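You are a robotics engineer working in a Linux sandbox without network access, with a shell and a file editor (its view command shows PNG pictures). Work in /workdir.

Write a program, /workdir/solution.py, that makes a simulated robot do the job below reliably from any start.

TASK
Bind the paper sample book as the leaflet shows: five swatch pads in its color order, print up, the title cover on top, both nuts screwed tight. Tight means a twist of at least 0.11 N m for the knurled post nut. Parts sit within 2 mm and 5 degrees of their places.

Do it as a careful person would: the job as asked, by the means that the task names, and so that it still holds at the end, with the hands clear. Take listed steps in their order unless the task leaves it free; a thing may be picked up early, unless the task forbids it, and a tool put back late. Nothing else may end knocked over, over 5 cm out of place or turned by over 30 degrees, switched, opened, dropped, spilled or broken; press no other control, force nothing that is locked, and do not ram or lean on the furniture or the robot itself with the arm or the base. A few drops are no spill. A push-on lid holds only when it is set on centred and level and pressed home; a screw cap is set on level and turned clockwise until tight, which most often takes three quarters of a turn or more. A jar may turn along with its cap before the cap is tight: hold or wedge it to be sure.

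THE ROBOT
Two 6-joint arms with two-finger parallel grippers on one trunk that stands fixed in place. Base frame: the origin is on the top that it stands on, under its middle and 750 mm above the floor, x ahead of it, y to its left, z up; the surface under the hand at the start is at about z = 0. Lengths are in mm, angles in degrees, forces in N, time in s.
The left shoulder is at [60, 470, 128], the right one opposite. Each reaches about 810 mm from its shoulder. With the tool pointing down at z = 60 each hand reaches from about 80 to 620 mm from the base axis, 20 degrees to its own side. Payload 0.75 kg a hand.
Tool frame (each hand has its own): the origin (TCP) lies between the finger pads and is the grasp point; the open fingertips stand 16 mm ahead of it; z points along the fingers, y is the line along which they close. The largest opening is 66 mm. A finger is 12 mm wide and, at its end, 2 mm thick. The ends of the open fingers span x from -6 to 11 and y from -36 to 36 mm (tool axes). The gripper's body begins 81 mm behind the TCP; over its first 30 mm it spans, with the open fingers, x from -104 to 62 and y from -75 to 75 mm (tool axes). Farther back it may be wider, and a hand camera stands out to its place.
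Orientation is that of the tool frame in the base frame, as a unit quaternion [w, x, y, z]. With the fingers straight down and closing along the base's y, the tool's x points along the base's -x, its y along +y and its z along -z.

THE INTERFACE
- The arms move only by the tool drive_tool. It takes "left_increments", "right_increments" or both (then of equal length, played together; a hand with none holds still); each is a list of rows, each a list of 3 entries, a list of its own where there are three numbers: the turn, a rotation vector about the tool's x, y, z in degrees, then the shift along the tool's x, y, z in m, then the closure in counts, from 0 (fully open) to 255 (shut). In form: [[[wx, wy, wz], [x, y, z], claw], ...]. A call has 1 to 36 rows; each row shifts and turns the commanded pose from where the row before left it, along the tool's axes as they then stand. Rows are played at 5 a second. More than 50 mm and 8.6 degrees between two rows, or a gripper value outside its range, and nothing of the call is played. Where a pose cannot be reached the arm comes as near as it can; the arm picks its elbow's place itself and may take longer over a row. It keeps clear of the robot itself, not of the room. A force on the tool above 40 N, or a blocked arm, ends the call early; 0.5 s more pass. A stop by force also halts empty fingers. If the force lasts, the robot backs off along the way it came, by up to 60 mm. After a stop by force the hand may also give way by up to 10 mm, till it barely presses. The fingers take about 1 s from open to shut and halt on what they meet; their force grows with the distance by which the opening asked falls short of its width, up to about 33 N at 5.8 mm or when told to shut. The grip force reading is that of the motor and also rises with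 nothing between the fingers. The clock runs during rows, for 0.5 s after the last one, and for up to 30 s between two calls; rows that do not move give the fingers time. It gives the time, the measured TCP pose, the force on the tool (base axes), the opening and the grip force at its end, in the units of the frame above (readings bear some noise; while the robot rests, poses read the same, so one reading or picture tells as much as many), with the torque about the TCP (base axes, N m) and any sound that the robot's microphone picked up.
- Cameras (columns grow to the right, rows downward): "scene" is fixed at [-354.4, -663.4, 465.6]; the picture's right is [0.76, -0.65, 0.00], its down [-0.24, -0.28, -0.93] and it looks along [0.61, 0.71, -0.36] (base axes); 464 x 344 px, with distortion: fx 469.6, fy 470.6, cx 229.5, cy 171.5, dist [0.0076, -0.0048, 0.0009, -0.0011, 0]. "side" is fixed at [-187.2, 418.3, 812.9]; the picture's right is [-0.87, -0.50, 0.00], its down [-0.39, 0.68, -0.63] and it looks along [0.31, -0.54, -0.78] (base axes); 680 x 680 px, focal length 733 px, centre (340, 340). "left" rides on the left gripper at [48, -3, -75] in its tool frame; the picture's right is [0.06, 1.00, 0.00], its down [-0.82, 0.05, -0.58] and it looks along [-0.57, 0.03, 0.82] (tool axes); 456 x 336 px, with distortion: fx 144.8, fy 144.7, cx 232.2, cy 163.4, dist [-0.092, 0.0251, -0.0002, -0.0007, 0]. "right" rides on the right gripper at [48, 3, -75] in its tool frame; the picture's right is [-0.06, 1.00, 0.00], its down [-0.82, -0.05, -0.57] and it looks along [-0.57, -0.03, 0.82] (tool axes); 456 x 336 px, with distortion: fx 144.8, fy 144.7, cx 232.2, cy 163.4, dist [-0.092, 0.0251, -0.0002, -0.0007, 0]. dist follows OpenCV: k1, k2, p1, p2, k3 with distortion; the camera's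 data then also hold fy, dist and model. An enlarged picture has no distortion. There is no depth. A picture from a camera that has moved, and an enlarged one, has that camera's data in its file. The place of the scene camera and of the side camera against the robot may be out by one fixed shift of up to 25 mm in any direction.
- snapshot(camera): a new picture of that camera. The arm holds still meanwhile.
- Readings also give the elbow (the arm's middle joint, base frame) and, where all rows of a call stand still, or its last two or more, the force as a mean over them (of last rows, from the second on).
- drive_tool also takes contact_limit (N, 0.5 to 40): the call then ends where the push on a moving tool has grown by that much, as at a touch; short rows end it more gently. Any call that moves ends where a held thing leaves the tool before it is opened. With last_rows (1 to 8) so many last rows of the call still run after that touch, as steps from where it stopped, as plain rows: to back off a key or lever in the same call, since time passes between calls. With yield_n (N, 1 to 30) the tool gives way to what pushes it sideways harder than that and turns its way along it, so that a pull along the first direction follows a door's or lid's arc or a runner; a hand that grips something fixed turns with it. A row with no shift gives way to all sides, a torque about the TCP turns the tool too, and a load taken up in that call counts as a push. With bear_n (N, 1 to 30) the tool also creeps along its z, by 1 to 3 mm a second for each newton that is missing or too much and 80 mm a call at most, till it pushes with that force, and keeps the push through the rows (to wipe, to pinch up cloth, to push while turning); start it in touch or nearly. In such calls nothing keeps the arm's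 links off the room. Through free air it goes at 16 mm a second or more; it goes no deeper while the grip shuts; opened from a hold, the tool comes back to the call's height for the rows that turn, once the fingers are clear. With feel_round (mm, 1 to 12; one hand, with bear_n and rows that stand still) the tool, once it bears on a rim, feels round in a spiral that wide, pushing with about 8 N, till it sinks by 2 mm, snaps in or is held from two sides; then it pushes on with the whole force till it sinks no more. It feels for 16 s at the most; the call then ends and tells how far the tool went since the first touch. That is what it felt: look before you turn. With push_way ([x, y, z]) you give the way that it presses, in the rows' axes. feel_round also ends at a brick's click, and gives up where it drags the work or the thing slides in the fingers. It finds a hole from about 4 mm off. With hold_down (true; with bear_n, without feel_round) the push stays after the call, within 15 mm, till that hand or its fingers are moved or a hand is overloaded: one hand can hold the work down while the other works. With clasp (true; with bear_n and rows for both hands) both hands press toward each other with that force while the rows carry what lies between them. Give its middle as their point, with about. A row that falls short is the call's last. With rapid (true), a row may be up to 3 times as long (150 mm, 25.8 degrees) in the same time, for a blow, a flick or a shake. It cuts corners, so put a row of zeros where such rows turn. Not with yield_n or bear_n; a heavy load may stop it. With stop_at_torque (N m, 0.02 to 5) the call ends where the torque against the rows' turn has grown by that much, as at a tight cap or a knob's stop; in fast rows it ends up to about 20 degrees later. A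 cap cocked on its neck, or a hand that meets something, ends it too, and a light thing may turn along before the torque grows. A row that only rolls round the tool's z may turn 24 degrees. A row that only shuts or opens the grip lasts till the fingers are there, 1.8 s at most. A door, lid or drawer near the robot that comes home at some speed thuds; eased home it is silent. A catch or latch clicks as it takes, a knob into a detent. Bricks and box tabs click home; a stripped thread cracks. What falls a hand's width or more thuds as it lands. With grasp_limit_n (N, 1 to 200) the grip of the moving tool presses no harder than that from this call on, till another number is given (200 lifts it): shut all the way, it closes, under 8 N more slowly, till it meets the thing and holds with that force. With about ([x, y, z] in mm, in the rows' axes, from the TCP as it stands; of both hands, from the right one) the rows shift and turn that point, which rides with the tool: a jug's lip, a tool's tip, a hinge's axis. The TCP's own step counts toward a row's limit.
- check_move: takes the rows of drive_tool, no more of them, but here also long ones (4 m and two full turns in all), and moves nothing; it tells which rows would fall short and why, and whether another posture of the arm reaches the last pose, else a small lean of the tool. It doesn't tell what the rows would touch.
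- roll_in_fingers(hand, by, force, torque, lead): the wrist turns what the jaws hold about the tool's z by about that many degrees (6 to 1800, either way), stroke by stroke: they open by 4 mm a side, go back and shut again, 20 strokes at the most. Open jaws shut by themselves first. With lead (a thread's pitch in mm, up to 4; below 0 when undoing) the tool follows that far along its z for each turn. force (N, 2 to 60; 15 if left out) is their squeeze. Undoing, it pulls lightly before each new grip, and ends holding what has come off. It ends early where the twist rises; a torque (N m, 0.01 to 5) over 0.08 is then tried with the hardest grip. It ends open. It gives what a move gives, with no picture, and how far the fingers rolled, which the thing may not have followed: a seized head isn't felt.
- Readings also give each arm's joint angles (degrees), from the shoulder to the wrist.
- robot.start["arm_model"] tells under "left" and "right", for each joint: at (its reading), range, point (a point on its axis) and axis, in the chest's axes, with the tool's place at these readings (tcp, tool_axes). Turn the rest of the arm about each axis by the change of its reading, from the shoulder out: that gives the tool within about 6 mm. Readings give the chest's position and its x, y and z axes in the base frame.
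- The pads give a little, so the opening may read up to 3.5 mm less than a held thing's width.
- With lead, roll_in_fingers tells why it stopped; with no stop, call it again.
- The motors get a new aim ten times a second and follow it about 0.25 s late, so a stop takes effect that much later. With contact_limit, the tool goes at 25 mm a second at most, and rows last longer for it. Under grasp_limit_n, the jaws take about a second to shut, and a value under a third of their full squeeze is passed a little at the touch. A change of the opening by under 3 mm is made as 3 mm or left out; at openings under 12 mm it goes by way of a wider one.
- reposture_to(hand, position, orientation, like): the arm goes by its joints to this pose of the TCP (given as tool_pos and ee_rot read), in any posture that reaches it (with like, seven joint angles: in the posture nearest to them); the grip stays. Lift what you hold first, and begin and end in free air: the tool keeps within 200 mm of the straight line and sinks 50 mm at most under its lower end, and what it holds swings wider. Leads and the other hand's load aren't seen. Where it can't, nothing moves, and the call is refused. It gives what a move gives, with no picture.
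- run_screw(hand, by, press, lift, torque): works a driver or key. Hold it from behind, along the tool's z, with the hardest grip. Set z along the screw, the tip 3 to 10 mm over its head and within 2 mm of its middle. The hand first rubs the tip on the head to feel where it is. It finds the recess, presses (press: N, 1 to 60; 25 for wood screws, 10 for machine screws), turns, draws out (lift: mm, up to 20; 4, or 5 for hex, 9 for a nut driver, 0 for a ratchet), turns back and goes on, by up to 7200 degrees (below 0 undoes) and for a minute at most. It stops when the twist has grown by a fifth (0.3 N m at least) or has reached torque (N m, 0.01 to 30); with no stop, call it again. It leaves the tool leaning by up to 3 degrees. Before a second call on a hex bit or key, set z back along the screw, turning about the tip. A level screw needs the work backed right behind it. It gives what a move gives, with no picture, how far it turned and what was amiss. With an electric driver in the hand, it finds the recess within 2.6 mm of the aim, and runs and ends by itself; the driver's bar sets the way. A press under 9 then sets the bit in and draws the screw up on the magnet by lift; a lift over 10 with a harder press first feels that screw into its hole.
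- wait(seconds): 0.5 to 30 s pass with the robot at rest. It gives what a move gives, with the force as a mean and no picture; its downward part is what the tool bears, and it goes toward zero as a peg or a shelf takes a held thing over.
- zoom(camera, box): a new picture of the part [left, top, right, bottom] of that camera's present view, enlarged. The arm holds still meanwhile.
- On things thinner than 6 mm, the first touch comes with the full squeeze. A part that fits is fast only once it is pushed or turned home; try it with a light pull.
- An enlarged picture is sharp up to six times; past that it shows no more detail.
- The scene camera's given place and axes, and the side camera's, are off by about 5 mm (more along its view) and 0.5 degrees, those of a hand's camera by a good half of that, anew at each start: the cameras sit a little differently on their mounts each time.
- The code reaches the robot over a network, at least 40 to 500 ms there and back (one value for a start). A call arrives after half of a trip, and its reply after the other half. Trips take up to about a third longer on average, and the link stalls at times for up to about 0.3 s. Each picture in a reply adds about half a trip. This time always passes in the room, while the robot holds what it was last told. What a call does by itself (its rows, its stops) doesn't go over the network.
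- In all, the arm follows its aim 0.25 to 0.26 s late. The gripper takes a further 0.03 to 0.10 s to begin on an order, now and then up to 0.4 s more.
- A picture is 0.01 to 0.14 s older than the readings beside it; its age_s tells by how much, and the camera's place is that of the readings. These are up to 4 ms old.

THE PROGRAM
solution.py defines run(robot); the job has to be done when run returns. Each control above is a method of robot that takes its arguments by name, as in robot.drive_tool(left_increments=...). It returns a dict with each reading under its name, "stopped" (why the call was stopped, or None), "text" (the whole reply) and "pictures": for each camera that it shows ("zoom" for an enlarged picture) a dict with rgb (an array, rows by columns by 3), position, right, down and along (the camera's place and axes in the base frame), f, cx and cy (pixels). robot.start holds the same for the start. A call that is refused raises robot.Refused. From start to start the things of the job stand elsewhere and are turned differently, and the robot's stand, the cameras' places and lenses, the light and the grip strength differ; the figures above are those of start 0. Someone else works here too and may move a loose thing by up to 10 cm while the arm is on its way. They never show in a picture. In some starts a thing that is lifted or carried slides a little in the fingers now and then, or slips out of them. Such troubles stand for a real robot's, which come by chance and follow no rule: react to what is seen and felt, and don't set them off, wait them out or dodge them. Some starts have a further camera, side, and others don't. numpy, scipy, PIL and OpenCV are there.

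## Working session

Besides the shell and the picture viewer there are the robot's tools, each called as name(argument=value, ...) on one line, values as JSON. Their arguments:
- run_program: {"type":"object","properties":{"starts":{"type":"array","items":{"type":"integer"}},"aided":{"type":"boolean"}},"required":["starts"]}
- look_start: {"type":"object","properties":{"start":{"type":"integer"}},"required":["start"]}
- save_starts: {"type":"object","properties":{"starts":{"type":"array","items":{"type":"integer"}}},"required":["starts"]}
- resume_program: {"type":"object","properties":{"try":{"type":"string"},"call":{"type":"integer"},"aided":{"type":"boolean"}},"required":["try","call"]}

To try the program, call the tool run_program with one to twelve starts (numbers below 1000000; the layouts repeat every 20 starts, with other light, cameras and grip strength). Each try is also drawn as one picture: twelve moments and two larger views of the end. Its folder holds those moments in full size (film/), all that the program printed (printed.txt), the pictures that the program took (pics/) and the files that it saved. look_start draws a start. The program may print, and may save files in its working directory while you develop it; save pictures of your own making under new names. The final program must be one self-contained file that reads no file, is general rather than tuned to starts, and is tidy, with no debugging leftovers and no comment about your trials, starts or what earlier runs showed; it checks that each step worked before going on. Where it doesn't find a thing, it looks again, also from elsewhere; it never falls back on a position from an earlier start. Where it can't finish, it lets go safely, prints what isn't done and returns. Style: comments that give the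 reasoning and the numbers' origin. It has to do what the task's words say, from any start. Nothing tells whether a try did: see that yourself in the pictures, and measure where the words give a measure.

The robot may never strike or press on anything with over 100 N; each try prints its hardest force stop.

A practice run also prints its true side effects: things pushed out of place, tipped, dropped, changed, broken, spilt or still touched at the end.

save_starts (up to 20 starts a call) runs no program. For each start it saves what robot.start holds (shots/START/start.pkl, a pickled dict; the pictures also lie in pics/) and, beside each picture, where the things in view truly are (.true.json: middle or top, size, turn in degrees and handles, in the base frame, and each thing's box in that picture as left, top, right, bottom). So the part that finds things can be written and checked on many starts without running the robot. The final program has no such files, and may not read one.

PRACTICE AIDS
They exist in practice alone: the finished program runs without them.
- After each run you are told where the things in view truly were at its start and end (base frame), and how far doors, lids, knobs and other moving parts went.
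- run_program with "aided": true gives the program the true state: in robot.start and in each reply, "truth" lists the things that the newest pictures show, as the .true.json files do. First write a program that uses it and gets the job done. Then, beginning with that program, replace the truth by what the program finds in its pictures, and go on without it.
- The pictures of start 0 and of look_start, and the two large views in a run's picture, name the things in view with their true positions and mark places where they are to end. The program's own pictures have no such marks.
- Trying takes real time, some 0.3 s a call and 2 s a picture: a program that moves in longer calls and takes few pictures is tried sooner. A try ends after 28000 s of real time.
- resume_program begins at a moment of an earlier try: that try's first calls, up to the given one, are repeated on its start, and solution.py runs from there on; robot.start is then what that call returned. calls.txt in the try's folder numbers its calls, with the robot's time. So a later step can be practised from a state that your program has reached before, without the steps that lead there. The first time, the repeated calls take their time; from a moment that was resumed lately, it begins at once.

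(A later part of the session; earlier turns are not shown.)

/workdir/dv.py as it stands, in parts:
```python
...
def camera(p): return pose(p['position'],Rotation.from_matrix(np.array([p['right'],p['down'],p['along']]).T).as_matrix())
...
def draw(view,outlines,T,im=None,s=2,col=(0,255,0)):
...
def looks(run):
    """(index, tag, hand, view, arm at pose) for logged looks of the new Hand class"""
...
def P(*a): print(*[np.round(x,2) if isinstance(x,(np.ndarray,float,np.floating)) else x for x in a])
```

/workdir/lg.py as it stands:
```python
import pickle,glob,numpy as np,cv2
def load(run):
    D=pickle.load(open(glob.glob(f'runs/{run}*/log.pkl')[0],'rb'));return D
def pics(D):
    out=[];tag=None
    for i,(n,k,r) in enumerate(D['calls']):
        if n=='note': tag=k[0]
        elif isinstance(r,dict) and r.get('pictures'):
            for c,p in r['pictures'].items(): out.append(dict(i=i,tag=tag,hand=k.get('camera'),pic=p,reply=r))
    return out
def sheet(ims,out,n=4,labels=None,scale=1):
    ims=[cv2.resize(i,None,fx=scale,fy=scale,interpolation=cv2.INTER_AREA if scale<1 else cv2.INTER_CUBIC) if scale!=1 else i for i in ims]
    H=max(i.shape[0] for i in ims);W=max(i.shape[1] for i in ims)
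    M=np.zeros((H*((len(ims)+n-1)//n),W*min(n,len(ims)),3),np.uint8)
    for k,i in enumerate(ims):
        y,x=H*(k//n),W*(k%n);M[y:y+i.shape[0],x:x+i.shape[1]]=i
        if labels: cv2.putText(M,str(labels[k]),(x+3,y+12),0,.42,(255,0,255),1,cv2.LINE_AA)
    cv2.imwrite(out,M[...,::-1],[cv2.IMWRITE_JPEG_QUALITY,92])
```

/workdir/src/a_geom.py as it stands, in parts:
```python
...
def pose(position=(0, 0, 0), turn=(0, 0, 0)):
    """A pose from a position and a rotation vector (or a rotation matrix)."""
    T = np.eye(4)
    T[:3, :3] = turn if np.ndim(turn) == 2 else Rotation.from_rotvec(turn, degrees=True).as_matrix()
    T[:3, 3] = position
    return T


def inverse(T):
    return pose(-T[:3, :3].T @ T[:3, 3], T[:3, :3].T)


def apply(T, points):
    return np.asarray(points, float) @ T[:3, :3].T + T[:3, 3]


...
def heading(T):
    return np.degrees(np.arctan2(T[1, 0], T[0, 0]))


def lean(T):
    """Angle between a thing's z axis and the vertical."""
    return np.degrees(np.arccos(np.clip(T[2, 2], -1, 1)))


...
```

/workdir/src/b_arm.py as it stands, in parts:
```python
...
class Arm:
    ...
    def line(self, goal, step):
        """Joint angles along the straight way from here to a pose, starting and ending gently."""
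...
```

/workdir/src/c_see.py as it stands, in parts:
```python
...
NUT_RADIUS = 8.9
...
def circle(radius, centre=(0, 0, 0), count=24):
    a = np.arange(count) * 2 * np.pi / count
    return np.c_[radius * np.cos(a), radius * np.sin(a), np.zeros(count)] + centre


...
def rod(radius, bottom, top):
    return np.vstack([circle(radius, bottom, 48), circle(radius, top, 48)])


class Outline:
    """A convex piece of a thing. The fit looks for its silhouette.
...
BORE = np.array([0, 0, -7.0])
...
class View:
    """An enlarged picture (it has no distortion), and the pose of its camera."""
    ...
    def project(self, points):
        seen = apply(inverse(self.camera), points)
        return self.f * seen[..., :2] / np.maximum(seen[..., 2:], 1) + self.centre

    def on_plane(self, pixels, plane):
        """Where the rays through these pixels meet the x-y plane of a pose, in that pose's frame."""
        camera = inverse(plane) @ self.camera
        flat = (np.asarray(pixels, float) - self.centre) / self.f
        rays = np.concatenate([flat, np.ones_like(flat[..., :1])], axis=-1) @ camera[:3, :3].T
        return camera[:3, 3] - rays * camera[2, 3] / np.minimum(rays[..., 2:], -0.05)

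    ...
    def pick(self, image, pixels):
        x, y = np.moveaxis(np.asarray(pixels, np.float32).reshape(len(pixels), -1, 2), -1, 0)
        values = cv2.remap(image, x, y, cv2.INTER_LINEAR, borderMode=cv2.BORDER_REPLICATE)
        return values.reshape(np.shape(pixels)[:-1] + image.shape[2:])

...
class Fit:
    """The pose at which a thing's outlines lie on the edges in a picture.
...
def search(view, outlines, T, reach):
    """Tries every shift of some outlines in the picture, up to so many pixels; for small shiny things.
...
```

View /workdir/v/t1.jpg

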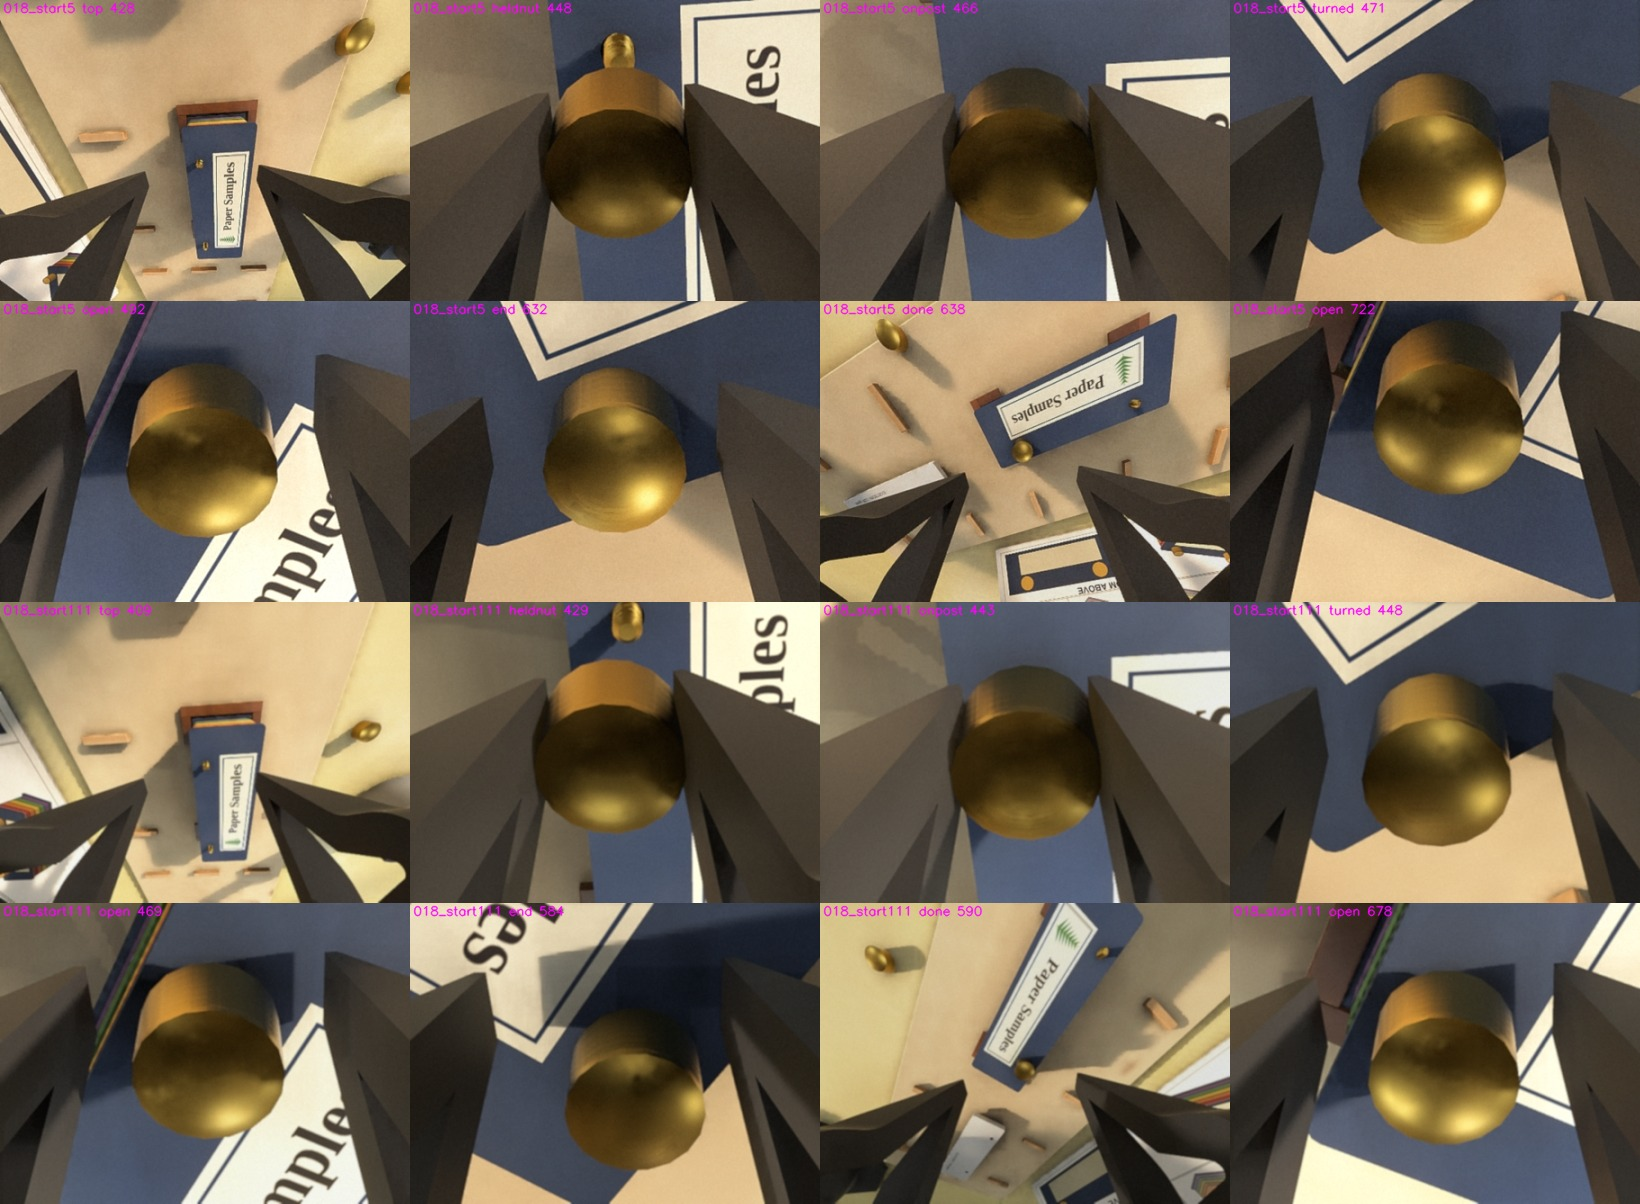

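```bash
cd /workdir && cat > t14.py <<'E'
from dv import *
body=np.vstack([rod(NUT_RADIUS, BORE, (0, 0, 6)), circle(6, -BORE)])
EDGE=[Outline(body,kind='edge',spacing=3.0)]
RIM=[Outline(circle(NUT_RADIUS,(0,0,6),48),'brass',spacing=3.0)]
def nut_near(view,guess,outs):
    shift,score=search(view,EDGE,guess,45)
    g=pose(view.on_plane(view.project(guess[:3,3])+shift,guess))
    f=Fit(view,outs,guess@g,[3,3,5,3,3,.01],(12,7,4,2.5,2.5))
    return f,score
for run in('018_start5','018_start111'):
    L=looks(run);ims=[]
    for i,o in L.items():
        if o['tag'] in('heldnut','onpost','turned','open','end'):
            v=o['v'];g=pose(apply(o['at'],(0.5,0,9 if o['tag']!='open' else 9)))
            out=[]
            for outs in(EDGE,EDGE+RIM):
                f,sc=nut_near(v,g,outs);out+=[f.share,(inverse(o['at'])@f.T)[:3,3],f.T[:3,3],lean(f.T),'|']
            P(i,o['tag'],sc,*out)
            if len(ims)<12 and i%3==0: ims.append(draw(v,EDGE+RIM,f.T,s=1))
    sheet(ims,f'v/t_{run}.jpg',4)
E
python3 t14.py | cut -c1-170
```

```text
448 heldnut 0.3 1.0 [ 1.97 -0.15 11.95] [241.27 -84.5  100.05] 0.78 | 0.98 [ 2.02 -0.15 11.88] [241.27 -84.55 100.13] 0.96 |
466 onpost 0.29 1.0 [ 1.83 -0.18 11.98] [241.19 -84.4   70.11] 0.33 | 0.99 [ 2.01 -0.17 11.72] [241.18 -84.57  70.37] 0.95 |
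471 turned 0.55 0.97 [ 1.36 -0.3  11.5 ] [240.08 -82.5   70.4 ] 1.15 | 0.94 [ 1.32 -0.3  11.57] [240.11 -82.52  70.33] 0.69 |
475 open 0.64 0.88 [ 1.47  0.42 11.03] [241.3  -83.83  70.57] 2.21 | 0.86 [ 1.23  0.4  11.4 ] [241.19 -83.62  70.2 ] 0.86 |
484 open 0.74 0.91 [0.41 0.51 8.11] [241.77 -84.13  70.19] 2.14 | 0.91 [0.22 0.5  8.4 ] [241.68 -83.95  69.9 ] 0.88 |
492 open 0.73 0.9 [0.61 0.28 8.37] [241.77 -84.18  69.84] 2.14 | 0.89 [0.38 0.27 8.71] [241.67 -83.98  69.5 ] 0.77 |
500 open 0.7 0.83 [-0.22  0.46  9.35] [241.58 -83.65  69.05] 1.06 | 0.9 [-0.22  0.46  9.36] [241.57 -83.65  69.04] 0.91 |
508 open 0.73 0.92 [1.23 0.15 9.33] [241.76 -84.76  68.97] 2.22 | 0.9 [1.   0.14 9.67] [241.66 -84.56  68.64] 0.76 |
517 open 0.68 0.86 [ 0.04  1.81 10.01] [241.25 -85.51  68.3 ] 1.19 | 0.87 [-0.01  1.81 10.08] [241.23 -85.47  68.22] 0.86 |
527 open 0.54 0.95 [ 0.14  0.22 11.29] [241.49 -85.43  68.22] 1.23 | 0.92 [ 0.09  0.22 11.38] [241.46 -85.38  68.13] 0.85 |
535 open 0.51 0.87 [ 0.25  0.38 11.72] [241.91 -85.69  68.08] 1.86 | 0.88 [ 0.1   0.38 11.95] [241.84 -85.56  67.86] 0.98 |
543 open 0.46 0.94 [ 0.18  0.26 12.21] [241.57 -85.5   67.7 ] 1.66 | 0.92 [ 0.04  0.25 12.44] [241.5  -85.37  67.47] 0.78 |
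551 open 0.47 0.9 [ 0.22  1.14 12.42] [241.66 -85.74  67.79] 2.27 | 0.88 [-0.03  1.13 12.81] [241.55 -85.52  67.4 ] 0.89 |
560 open 0.41 0.89 [ 0.33  0.55 14.01] [241.58 -85.62  67.2 ] 2.78 | 0.88 [-0.04  0.53 14.6 ] [241.42 -85.3   66.61] 0.91 |
573 open 0.59 0.9 [ 0.65  0.3  10.55] [241.88 -86.03  67.35] 3.25 | 0.87 [ 0.25  0.27 11.16] [241.69 -85.67  66.75] 0.83 |
581 open 0.58 0.93 [ 0.87  1.23 11.41] [241.5  -85.65  66.59] 2.06 | 0.9 [ 0.66  1.22 11.74] [241.4  -85.46  66.26] 0.81 |
590 open 0.53 0.91 [ 0.73  0.11 11.47] [241.64 -85.81  66.53] 3.57 | 0.9 [ 0.24  0.06 12.23] [241.42 -85.37  65.77] 0.85 |
598 open 0.47 0.92 [ 0.09  0.92 12.28] [241.53 -85.67  66.23] 3.57 | 0.85 [-0.38  0.9  12.99] [241.3  -85.26  65.52] 1.03 |
610 open 0.4 0.9 [-0.21  0.88 14.  ] [241.08 -84.72  66.  ] 3.05 | 0.86 [-0.56  0.86 14.56] [240.92 -84.4   65.44] 1.15 |
618 open 0.42 0.92 [ 1.05  1.71 14.39] [241.61 -85.8   65.89] 2.1 | 0.91 [ 0.87  1.7  14.69] [241.53 -85.64  65.6 ] 0.99 |
632 end 0.4 0.93 [ 0.98  1.37 14.82] [238.3  -82.94  65.38] 1.81 | 0.93 [ 0.87  1.36 15.  ] [238.4  -82.99  65.2 ] 0.96 |
663 heldnut 0.36 0.99 [ 0.96 -0.17 10.01] [230.87  12.23  95.7 ] 0.59 | 0.98 [ 0.99 -0.17  9.97] [230.87  12.2   95.74] 0.48 |
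688 onpost 0.32 1.0 [ 1.36 -0.19  8.2 ] [233.61  12.38  70.2 ] 0.45 | 0.98 [ 1.56 -0.16  7.92] [233.59  12.18  70.47] 0.77 |
693 turned 0.4 0.91 [1.72 0.61 4.44] [232.59  13.25  70.16] 0.73 | 0.93 [1.76 0.61 4.39] [232.56  13.27  70.21] 0.74 |
697 open 0.52 0.98 [ 0.22 -0.25  4.29] [233.93  12.03  70.41] 0.99 | 0.95 [ 0.18 -0.25  4.35] [233.91  12.06  70.35] 0.66 |
707 open 0.69 0.9 [ 2.23 -0.75  8.54] [235.56  10.65  70.55] 1.87 | 0.9 [ 2.06 -0.75  8.81] [235.47  10.8   70.29] 0.58 |
722 open 0.73 0.97 [0.35 0.3  8.7 ] [236.12  10.28  69.91] 1.53 | 0.94 [0.2  0.29 8.92] [236.05  10.41  69.69] 0.62 |
730 open 0.69 0.98 [0.87 0.34 9.46] [235.74  10.43  69.24] 0.91 | 0.94 [0.86 0.34 9.49] [235.74  10.44  69.22] 0.7 |
738 open 0.7 0.96 [0.46 0.26 8.85] [236.3   10.63  69.75] 3.15 | 0.88 [0.02 0.24 9.5 ] [236.1   11.01  69.1 ] 0.65 |
746 open 0.71 0.96 [0.27 0.15 9.48] [236.1   10.94  68.73] 0.72 | 0.93 [0.28 0.15 9.48] [236.1   10.93  68.72] 0.7 |
754 open 0.65 0.93 [ 0.49 -0.27  9.08] [236.06  10.77  69.22] 3.61 | 0.88 [-0.04 -0.31  9.86] [235.83  11.25  68.44] 0.67 |
762 open 0.66 0.96 [0.54 0.71 9.97] [236.05  10.33  68.13] 1.41 | 0.93 [ 0.45  0.71 10.11] [236.    10.4   67.99] 0.7 |
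774 open 0.64 0.95 [-0.21 -0.2   8.76] [236.36   9.96  68.44] 3.76 | 0.88 [-0.73 -0.24  9.52] [236.12  10.43  67.68] 0.73 |
783 open 0.64 0.95 [-0.1   0.27  9.61] [236.18  10.26  67.49] 0.77 | 0.93 [-0.1   0.27  9.62] [236.18  10.26  67.48] 0.64 |
791 open 0.67 0.95 [-0.05  0.29  8.66] [236.4    9.99  67.64] 2.87 | 0.88 [-0.42  0.27  9.19] [236.23  10.32  67.11] 0.66 |
803 open 0.48 0.97 [ 0.7  -0.14 11.65] [235.95  10.57  66.95] 1.55 | 0.93 [ 0.59 -0.15 11.84] [235.9   10.67  66.76] 0.52 |
811 open 0.5 0.96 [ 0.34  0.33 11.62] [236.33  10.42  67.28] 3.95 | 0.87 [-0.24  0.29 12.51] [236.08  10.94  66.39] 0.83 |
819 open 0.45 0.97 [ 1.1   0.56 12.62] [236.2   10.6   66.58] 2.31 | 0.94 [ 0.83  0.55 13.03] [236.08  10.84  66.17] 0.71 |
827 open 0.47 0.95 [ 1.34  0.62 12.74] [236.07  10.46  66.35] 2.63 | 0.94 [ 1.07  0.61 13.17] [235.94  10.7   65.92] 0.91 |
842 end 0.36 0.96 [-2.99  1.02 13.58] [234.95  11.75  66.47] 3.08 | 0.95 [-3.4   1.01 14.18] [235.08  12.13  65.87] 0.81 |
429 heldnut 0.29 1.0 [ 1.29 -0.18 11.68] [250.19 -90.99 103.2 ] 0.34 | 0.99 [ 1.56 -0.16 11.32] [250.2  -91.27 103.56] 1.55 |
443 onpost 0.29 1.0 [ 1.34 -0.18 11.35] [248.74 -90.82  67.84] 0.45 | 0.99 [ 1.55 -0.15 11.06] [248.72 -91.04  68.13] 1.01 |
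448 turned 0.6 0.88 [ 0.57 -0.18 11.01] [247.12 -90.67  68.09] 1.56 | 0.89 [ 0.52 -0.18 11.07] [247.15 -90.69  68.03] 1.15 |
452 open 0.66 0.81 [ 0.97 -0.48 11.13] [248.25 -90.96  67.97] 0.67 | 0.87 [ 0.99 -0.48 11.12] [248.26 -90.98  67.98] 0.71 |
461 open 0.71 0.89 [ 0.85 -0.52  7.93] [248.91 -91.49  68.17] 2.39 | 0.93 [ 0.59 -0.54  8.28] [248.78 -91.27  67.82] 0.65 |
469 open 0.71 0.78 [0.19 0.   8.79] [248.39 -91.44  67.11] 0.32 | 0.86 [0.26 0.01 8.7 ] [248.43 -91.5   67.2 ] 0.57 |
477 open 0.72 0.86 [1.14 0.31 8.42] [248.79 -92.82  67.58] 3.78 | 0.9 [0.61 0.26 9.13] [248.53 -92.35  66.87] 0.73 |
485 open 0.71 0.77 [ 1.31 -0.01  9.23] [249.04 -91.84  66.76] 1.82 | 0.85 [ 1.13 -0.03  9.48] [248.96 -91.68  66.52] 0.68 |
494 open 0.68 0.88 [-0.07  0.45  9.4 ] [249.61 -92.71  66.8 ] 2.37 | 0.91 [-0.32  0.44  9.73] [249.48 -92.5   66.47] 0.74 |
502 open 0.65 0.81 [ 0.6  -0.71  9.64] [249.95 -92.94  66.26] 2.7 | 0.86 [ 0.27 -0.73 10.09] [249.78 -92.65  65.81] 0.77 |
510 open 0.68 0.77 [ 1.03  0.24 10.03] [249.82 -92.66  65.97] 2.16 | 0.84 [ 0.81  0.22 10.33] [249.71 -92.47  65.67] 0.81 |
519 open 0.64 0.82 [0.64 0.1  9.95] [249.92 -92.7   66.06] 3.27 | 0.85 [ 0.2   0.07 10.54] [249.69 -92.33  65.46] 0.76 |
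527 open 0.62 0.82 [ 0.15 -0.46 10.  ] [249.78 -93.12  66.  ] 3.84 | 0.84 [-0.37 -0.5  10.69] [249.52 -92.67  65.3 ] 0.45 |
535 open 0.59 0.78 [-0.17 -0.26 10.  ] [249.93 -93.07  65.9 ] 3.9 | 0.79 [-0.77 -0.31 10.82] [249.63 -92.55  65.08] 0.12 |
543 open 0.59 0.88 [-0.04 -0.84 10.75] [249.77 -92.84  65.15] 3.38 | 0.92 [-0.44 -0.88 11.3 ] [249.57 -92.5   64.59] 0.59 |
552 open 0.6 0.86 [ 0.29  0.27 10.42] [250.27 -93.08  65.18] 4.54 | 0.84 [-0.4   0.22 11.36] [249.92 -92.49  64.24] 0.59 |
560 open 0.53 0.9 [-0.58 -0.24 10.99] [249.89 -92.7   64.61] 3.89 | 0.92 [-1.09 -0.3  11.68] [249.65 -92.25  63.92] 0.76 |
570 open 0.52 0.79 [-0.62  0.78 11.1 ] [247.76 -93.14  64.2 ] 4.44 | 0.8 [-1.18  0.74 11.86] [247.47 -92.66  63.44] 0.83 |
584 end 0.35 0.98 [-7.66  3.07 13.06] [246.86 -91.66  63.53] 2.09 | 0.93 [-7.75  3.06 13.18] [246.91 -91.74  63.41] 1.12 |
615 heldnut 0.35 1.0 [ 2.45 -0.21 11.54] [243.8    2.86  95.69] 0.77 | 1.0 [ 2.53 -0.2  11.43] [243.8    2.79  95.79] 0.57 |
636 onpost 0.31 1.0 [ 2.41 -0.24 11.4 ] [243.24   3.71  67.69] 0.41 | 1.0 [ 2.55 -0.21 11.21] [243.23   3.57  67.87] 0.81 |
641 turned 0.59 0.85 [ 2.51  0.05 10.99] [240.77   5.81  68.1 ] 1.98 | 0.89 [ 2.35  0.04 11.23] [240.91   5.73  67.87] 0.8 |
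645 open 0.67 0.89 [0.03 0.31 9.46] [242.27   4.65  68.44] 3.0 | 0.9 [-0.34  0.29  9.96] [242.08   4.98  67.94] 0.51 |
653 open 0.66 0.81 [ 0.81  0.03 10.22] [242.94   3.64  67.78] 1.76 | 0.87 [ 0.68  0.04 10.41] [242.86   3.74  67.59] 0.57 |
661 open 0.57 0.95 [ 0.41 -0.67 11.02] [243.18   3.76  67.38] 1.42 | 0.97 [ 0.32 -0.68 11.16] [243.13   3.85  67.24] 0.7 |
669 open 0.53 0.89 [ 0.3  -0.27 11.15] [242.88   4.42  67.95] 4.0 | 0.87 [-0.29 -0.32 11.98] [242.59   4.94  67.13] 0.57 |
678 open 0.71 0.95 [0.17 0.75 9.81] [243.8    5.09  66.79] 1.12 | 0.95 [0.13 0.75 9.87] [243.77   5.12  66.73] 0.59 |
686 open 0.71 0.88 [1.29 0.87 9.35] [244.02   4.59  67.14] 4.05 | 0.84 [ 0.71  0.83 10.16] [243.72   5.1   66.34] 0.54 |
696 open 0.64 0.94 [ 0.72  0.89 10.72] [243.87   4.34  66.28] 1.62 | 0.93 [ 0.63  0.89 10.86] [243.82   4.43  66.14] 0.76 |
705 open 0.62 0.89 [-0.09  0.01 10.1 ] [243.5    2.89  66.3 ] 3.48 | 0.86 [-0.57 -0.03 10.76] [243.26   3.3   65.64] 0.62 |
713 open 0.58 0.87 [ 0.22  0.65 10.96] [243.35   2.69  66.14] 3.78 | 0.86 [-0.32  0.61 11.7 ] [243.08   3.15  65.4 ] 0.71 |
722 open 0.56 0.96 [-1.5  -0.35 11.38] [242.25   3.07  65.5 ] 1.91 | 0.95 [-1.64 -0.35 11.58] [242.17   3.18  65.31] 0.6 |
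732 open 0.45 0.89 [-0.68  0.08 12.85] [242.08   2.57  65.75] 4.36 | 0.86 [-1.3   0.03 13.73] [241.76   3.1   64.87] 0.76 |
741 open 0.42 0.93 [-0.27 -0.19 13.6 ] [242.28   2.39  65.3 ] 3.91 | 0.95 [-0.82 -0.24 14.39] [242.     2.87  64.51] 0.62 |
752 open 0.55 0.94 [-1.3  -2.9  10.89] [243.7   4.8  64.4] 1.55 | 0.92 [-1.4  -2.9  11.02] [243.66   4.88  64.27] 0.51 |
761 open 0.49 0.93 [ 0.98  0.17 12.34] [244.1    2.66  64.86] 4.03 | 0.88 [ 0.41  0.12 13.17] [243.81   3.17  64.03] 0.84 |
778 end 0.57 0.94 [ 3.21 -0.14 11.85] [242.19   5.13  63.85] 1.92 | 0.93 [ 3.07 -0.16 12.05] [242.33   5.1   63.65] 1.06 |
```

```bash
cd /workdir && python3 - <<'E'
from dv import *
ims=[]
for s,h in((101,'left'),(107,'left')):
    D=load(f'008_start{s}')
    for p in pics(D):
        if p['tag']=='leaf' and p['hand']==h:
            im=cv2.resize(p['pic']['rgb'],None,fx=2,fy=2,interpolation=cv2.INTER_CUBIC)
            for x in range(0,912,100): cv2.line(im,(x,0),(x,8),(255,0,0),1);cv2.putText(im,str(x),(x,20),0,.4,(255,0,0))
            for y in range(0,668,100): cv2.line(im,(0,y),(8,y),(255,0,0),1);cv2.putText(im,str(y),(10,y+4),0,.4,(255,0,0))
            ims.append(im);print({k:v for k,v in p['pic'].items() if k!='rgb'},[t for t in D['start']['truth'] if t['name']=='leaflet'][:1])
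sheet(ims,'v/t1.jpg',2)
E
```

```text
{'position': array([188.8, 183.5, 241.2]), 'right': array([ 0.35,  0.94, -0.05]), 'down': array([-0.23,  0.13,  0.96]), 'along': array([ 0.91, -0.33,  0.26]), 'f': 229.2, 'cx': 227.7, 'cy': 281.7, 'age_s': 0.034} [{'name': 'leaflet', 'centre': [606.0, 36.0, 133.0], 'size': [420.0, 193.0, 265.0], 'yaw': -79.0, 'tilt': 0, 'foot_top_z': [0.0, 265.0]}]
{'position': array([188.7, 181.7, 241.1]), 'right': array([ 0.36,  0.93, -0.05]), 'down': array([-0.23,  0.14,  0.96]), 'along': array([ 0.91, -0.33,  0.26]), 'f': 229.2, 'cx': 227.7, 'cy': 281.7, 'age_s': 0.021} [{'name': 'leaflet', 'centre': [585.0, -95.0, 133.0], 'size': [420.0, 193.0, 265.0], 'yaw': -82.0, 'tilt': 0, 'foot_top_z': [0.0, 265.0]}]
```

View /workdir/v/t1.jpg

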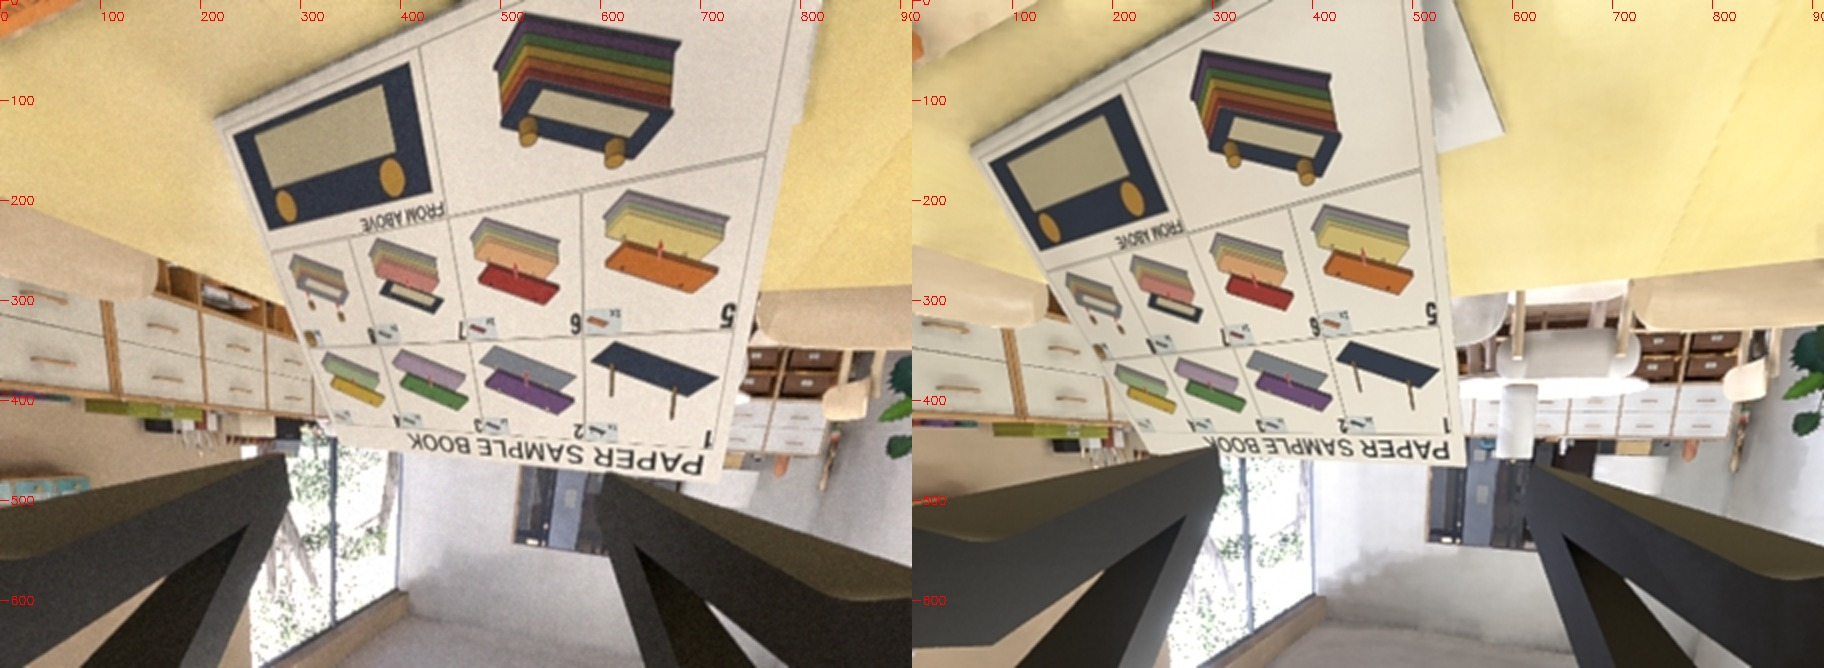

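```bash
cd /workdir && cat > t15.py <<'E'
from dv import *
D=load('008_start101');p=[p for p in pics(D) if p['tag']=='leaf' and p['hand']=='left'][0]['pic']
v=View(p,camera(p))
px=(np.array([(584,338),(467,341),(378,343),(582,192),(448,217),(349,238),(214,117),(720,484),(338,453)])+.5)/2-.5
def pts(x):
    w,y1,y0,H=x[6:];return np.array([(-w,y1,0),(0,y1,0),(w,y1,0),(-w,y0,0),(0,y0,0),(w,y0,0),(210,0,0),(-210,H,0),(210,H,0)])
T0=pose((520,20,0),(0,0,-79))@pose(turn=(63,0,0))
r=least_squares(lambda x:(v.project(apply(T0@pose(x[:3],x[3:6]),pts(x)))-px).ravel(),[0]*6+[100,190,110,297])
T=T0@pose(r.x[:3],r.x[3:6]);P(r.x,r.fun,T[:3,3],heading(T),lean(T))
X,Y=np.meshgrid(np.arange(-220,220,.4),np.arange(310,-10,-.4))
im=v.pick(v.rgb,v.project(apply(T,np.dstack([X,Y,0*X])))).astype(np.uint8)
for x in range(-200,201,20): cv2.putText(im,str(x),(int((x+220)/.4),12),0,.35,(255,0,0));cv2.line(im,(int((x+220)/.4),0),(int((x+220)/.4),20),(255,0,0))
for y in range(0,301,20): cv2.putText(im,str(y),(0,int((310-y)/.4)),0,.35,(255,0,0));cv2.line(im,(0,int((310-y)/.4)),(20,int((310-y)/.4)),(255,0,0))
sheet([im],'v/t1.jpg',1)
E
python3 t15.py
```

```text
[ -6.93  -8.67   1.83  -0.34  -0.2   -1.14 100.55 184.94  98.2  303.63] [-0.34 -1.42  0.65  0.14  0.1   1.54  0.08 -0.72  0.63  0.48  0.06  0.31 -0.43  0.16 -0.53  0.86 -0.34 -1.29] [513.21  25.74  -6.89] -79.7 62.66
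```

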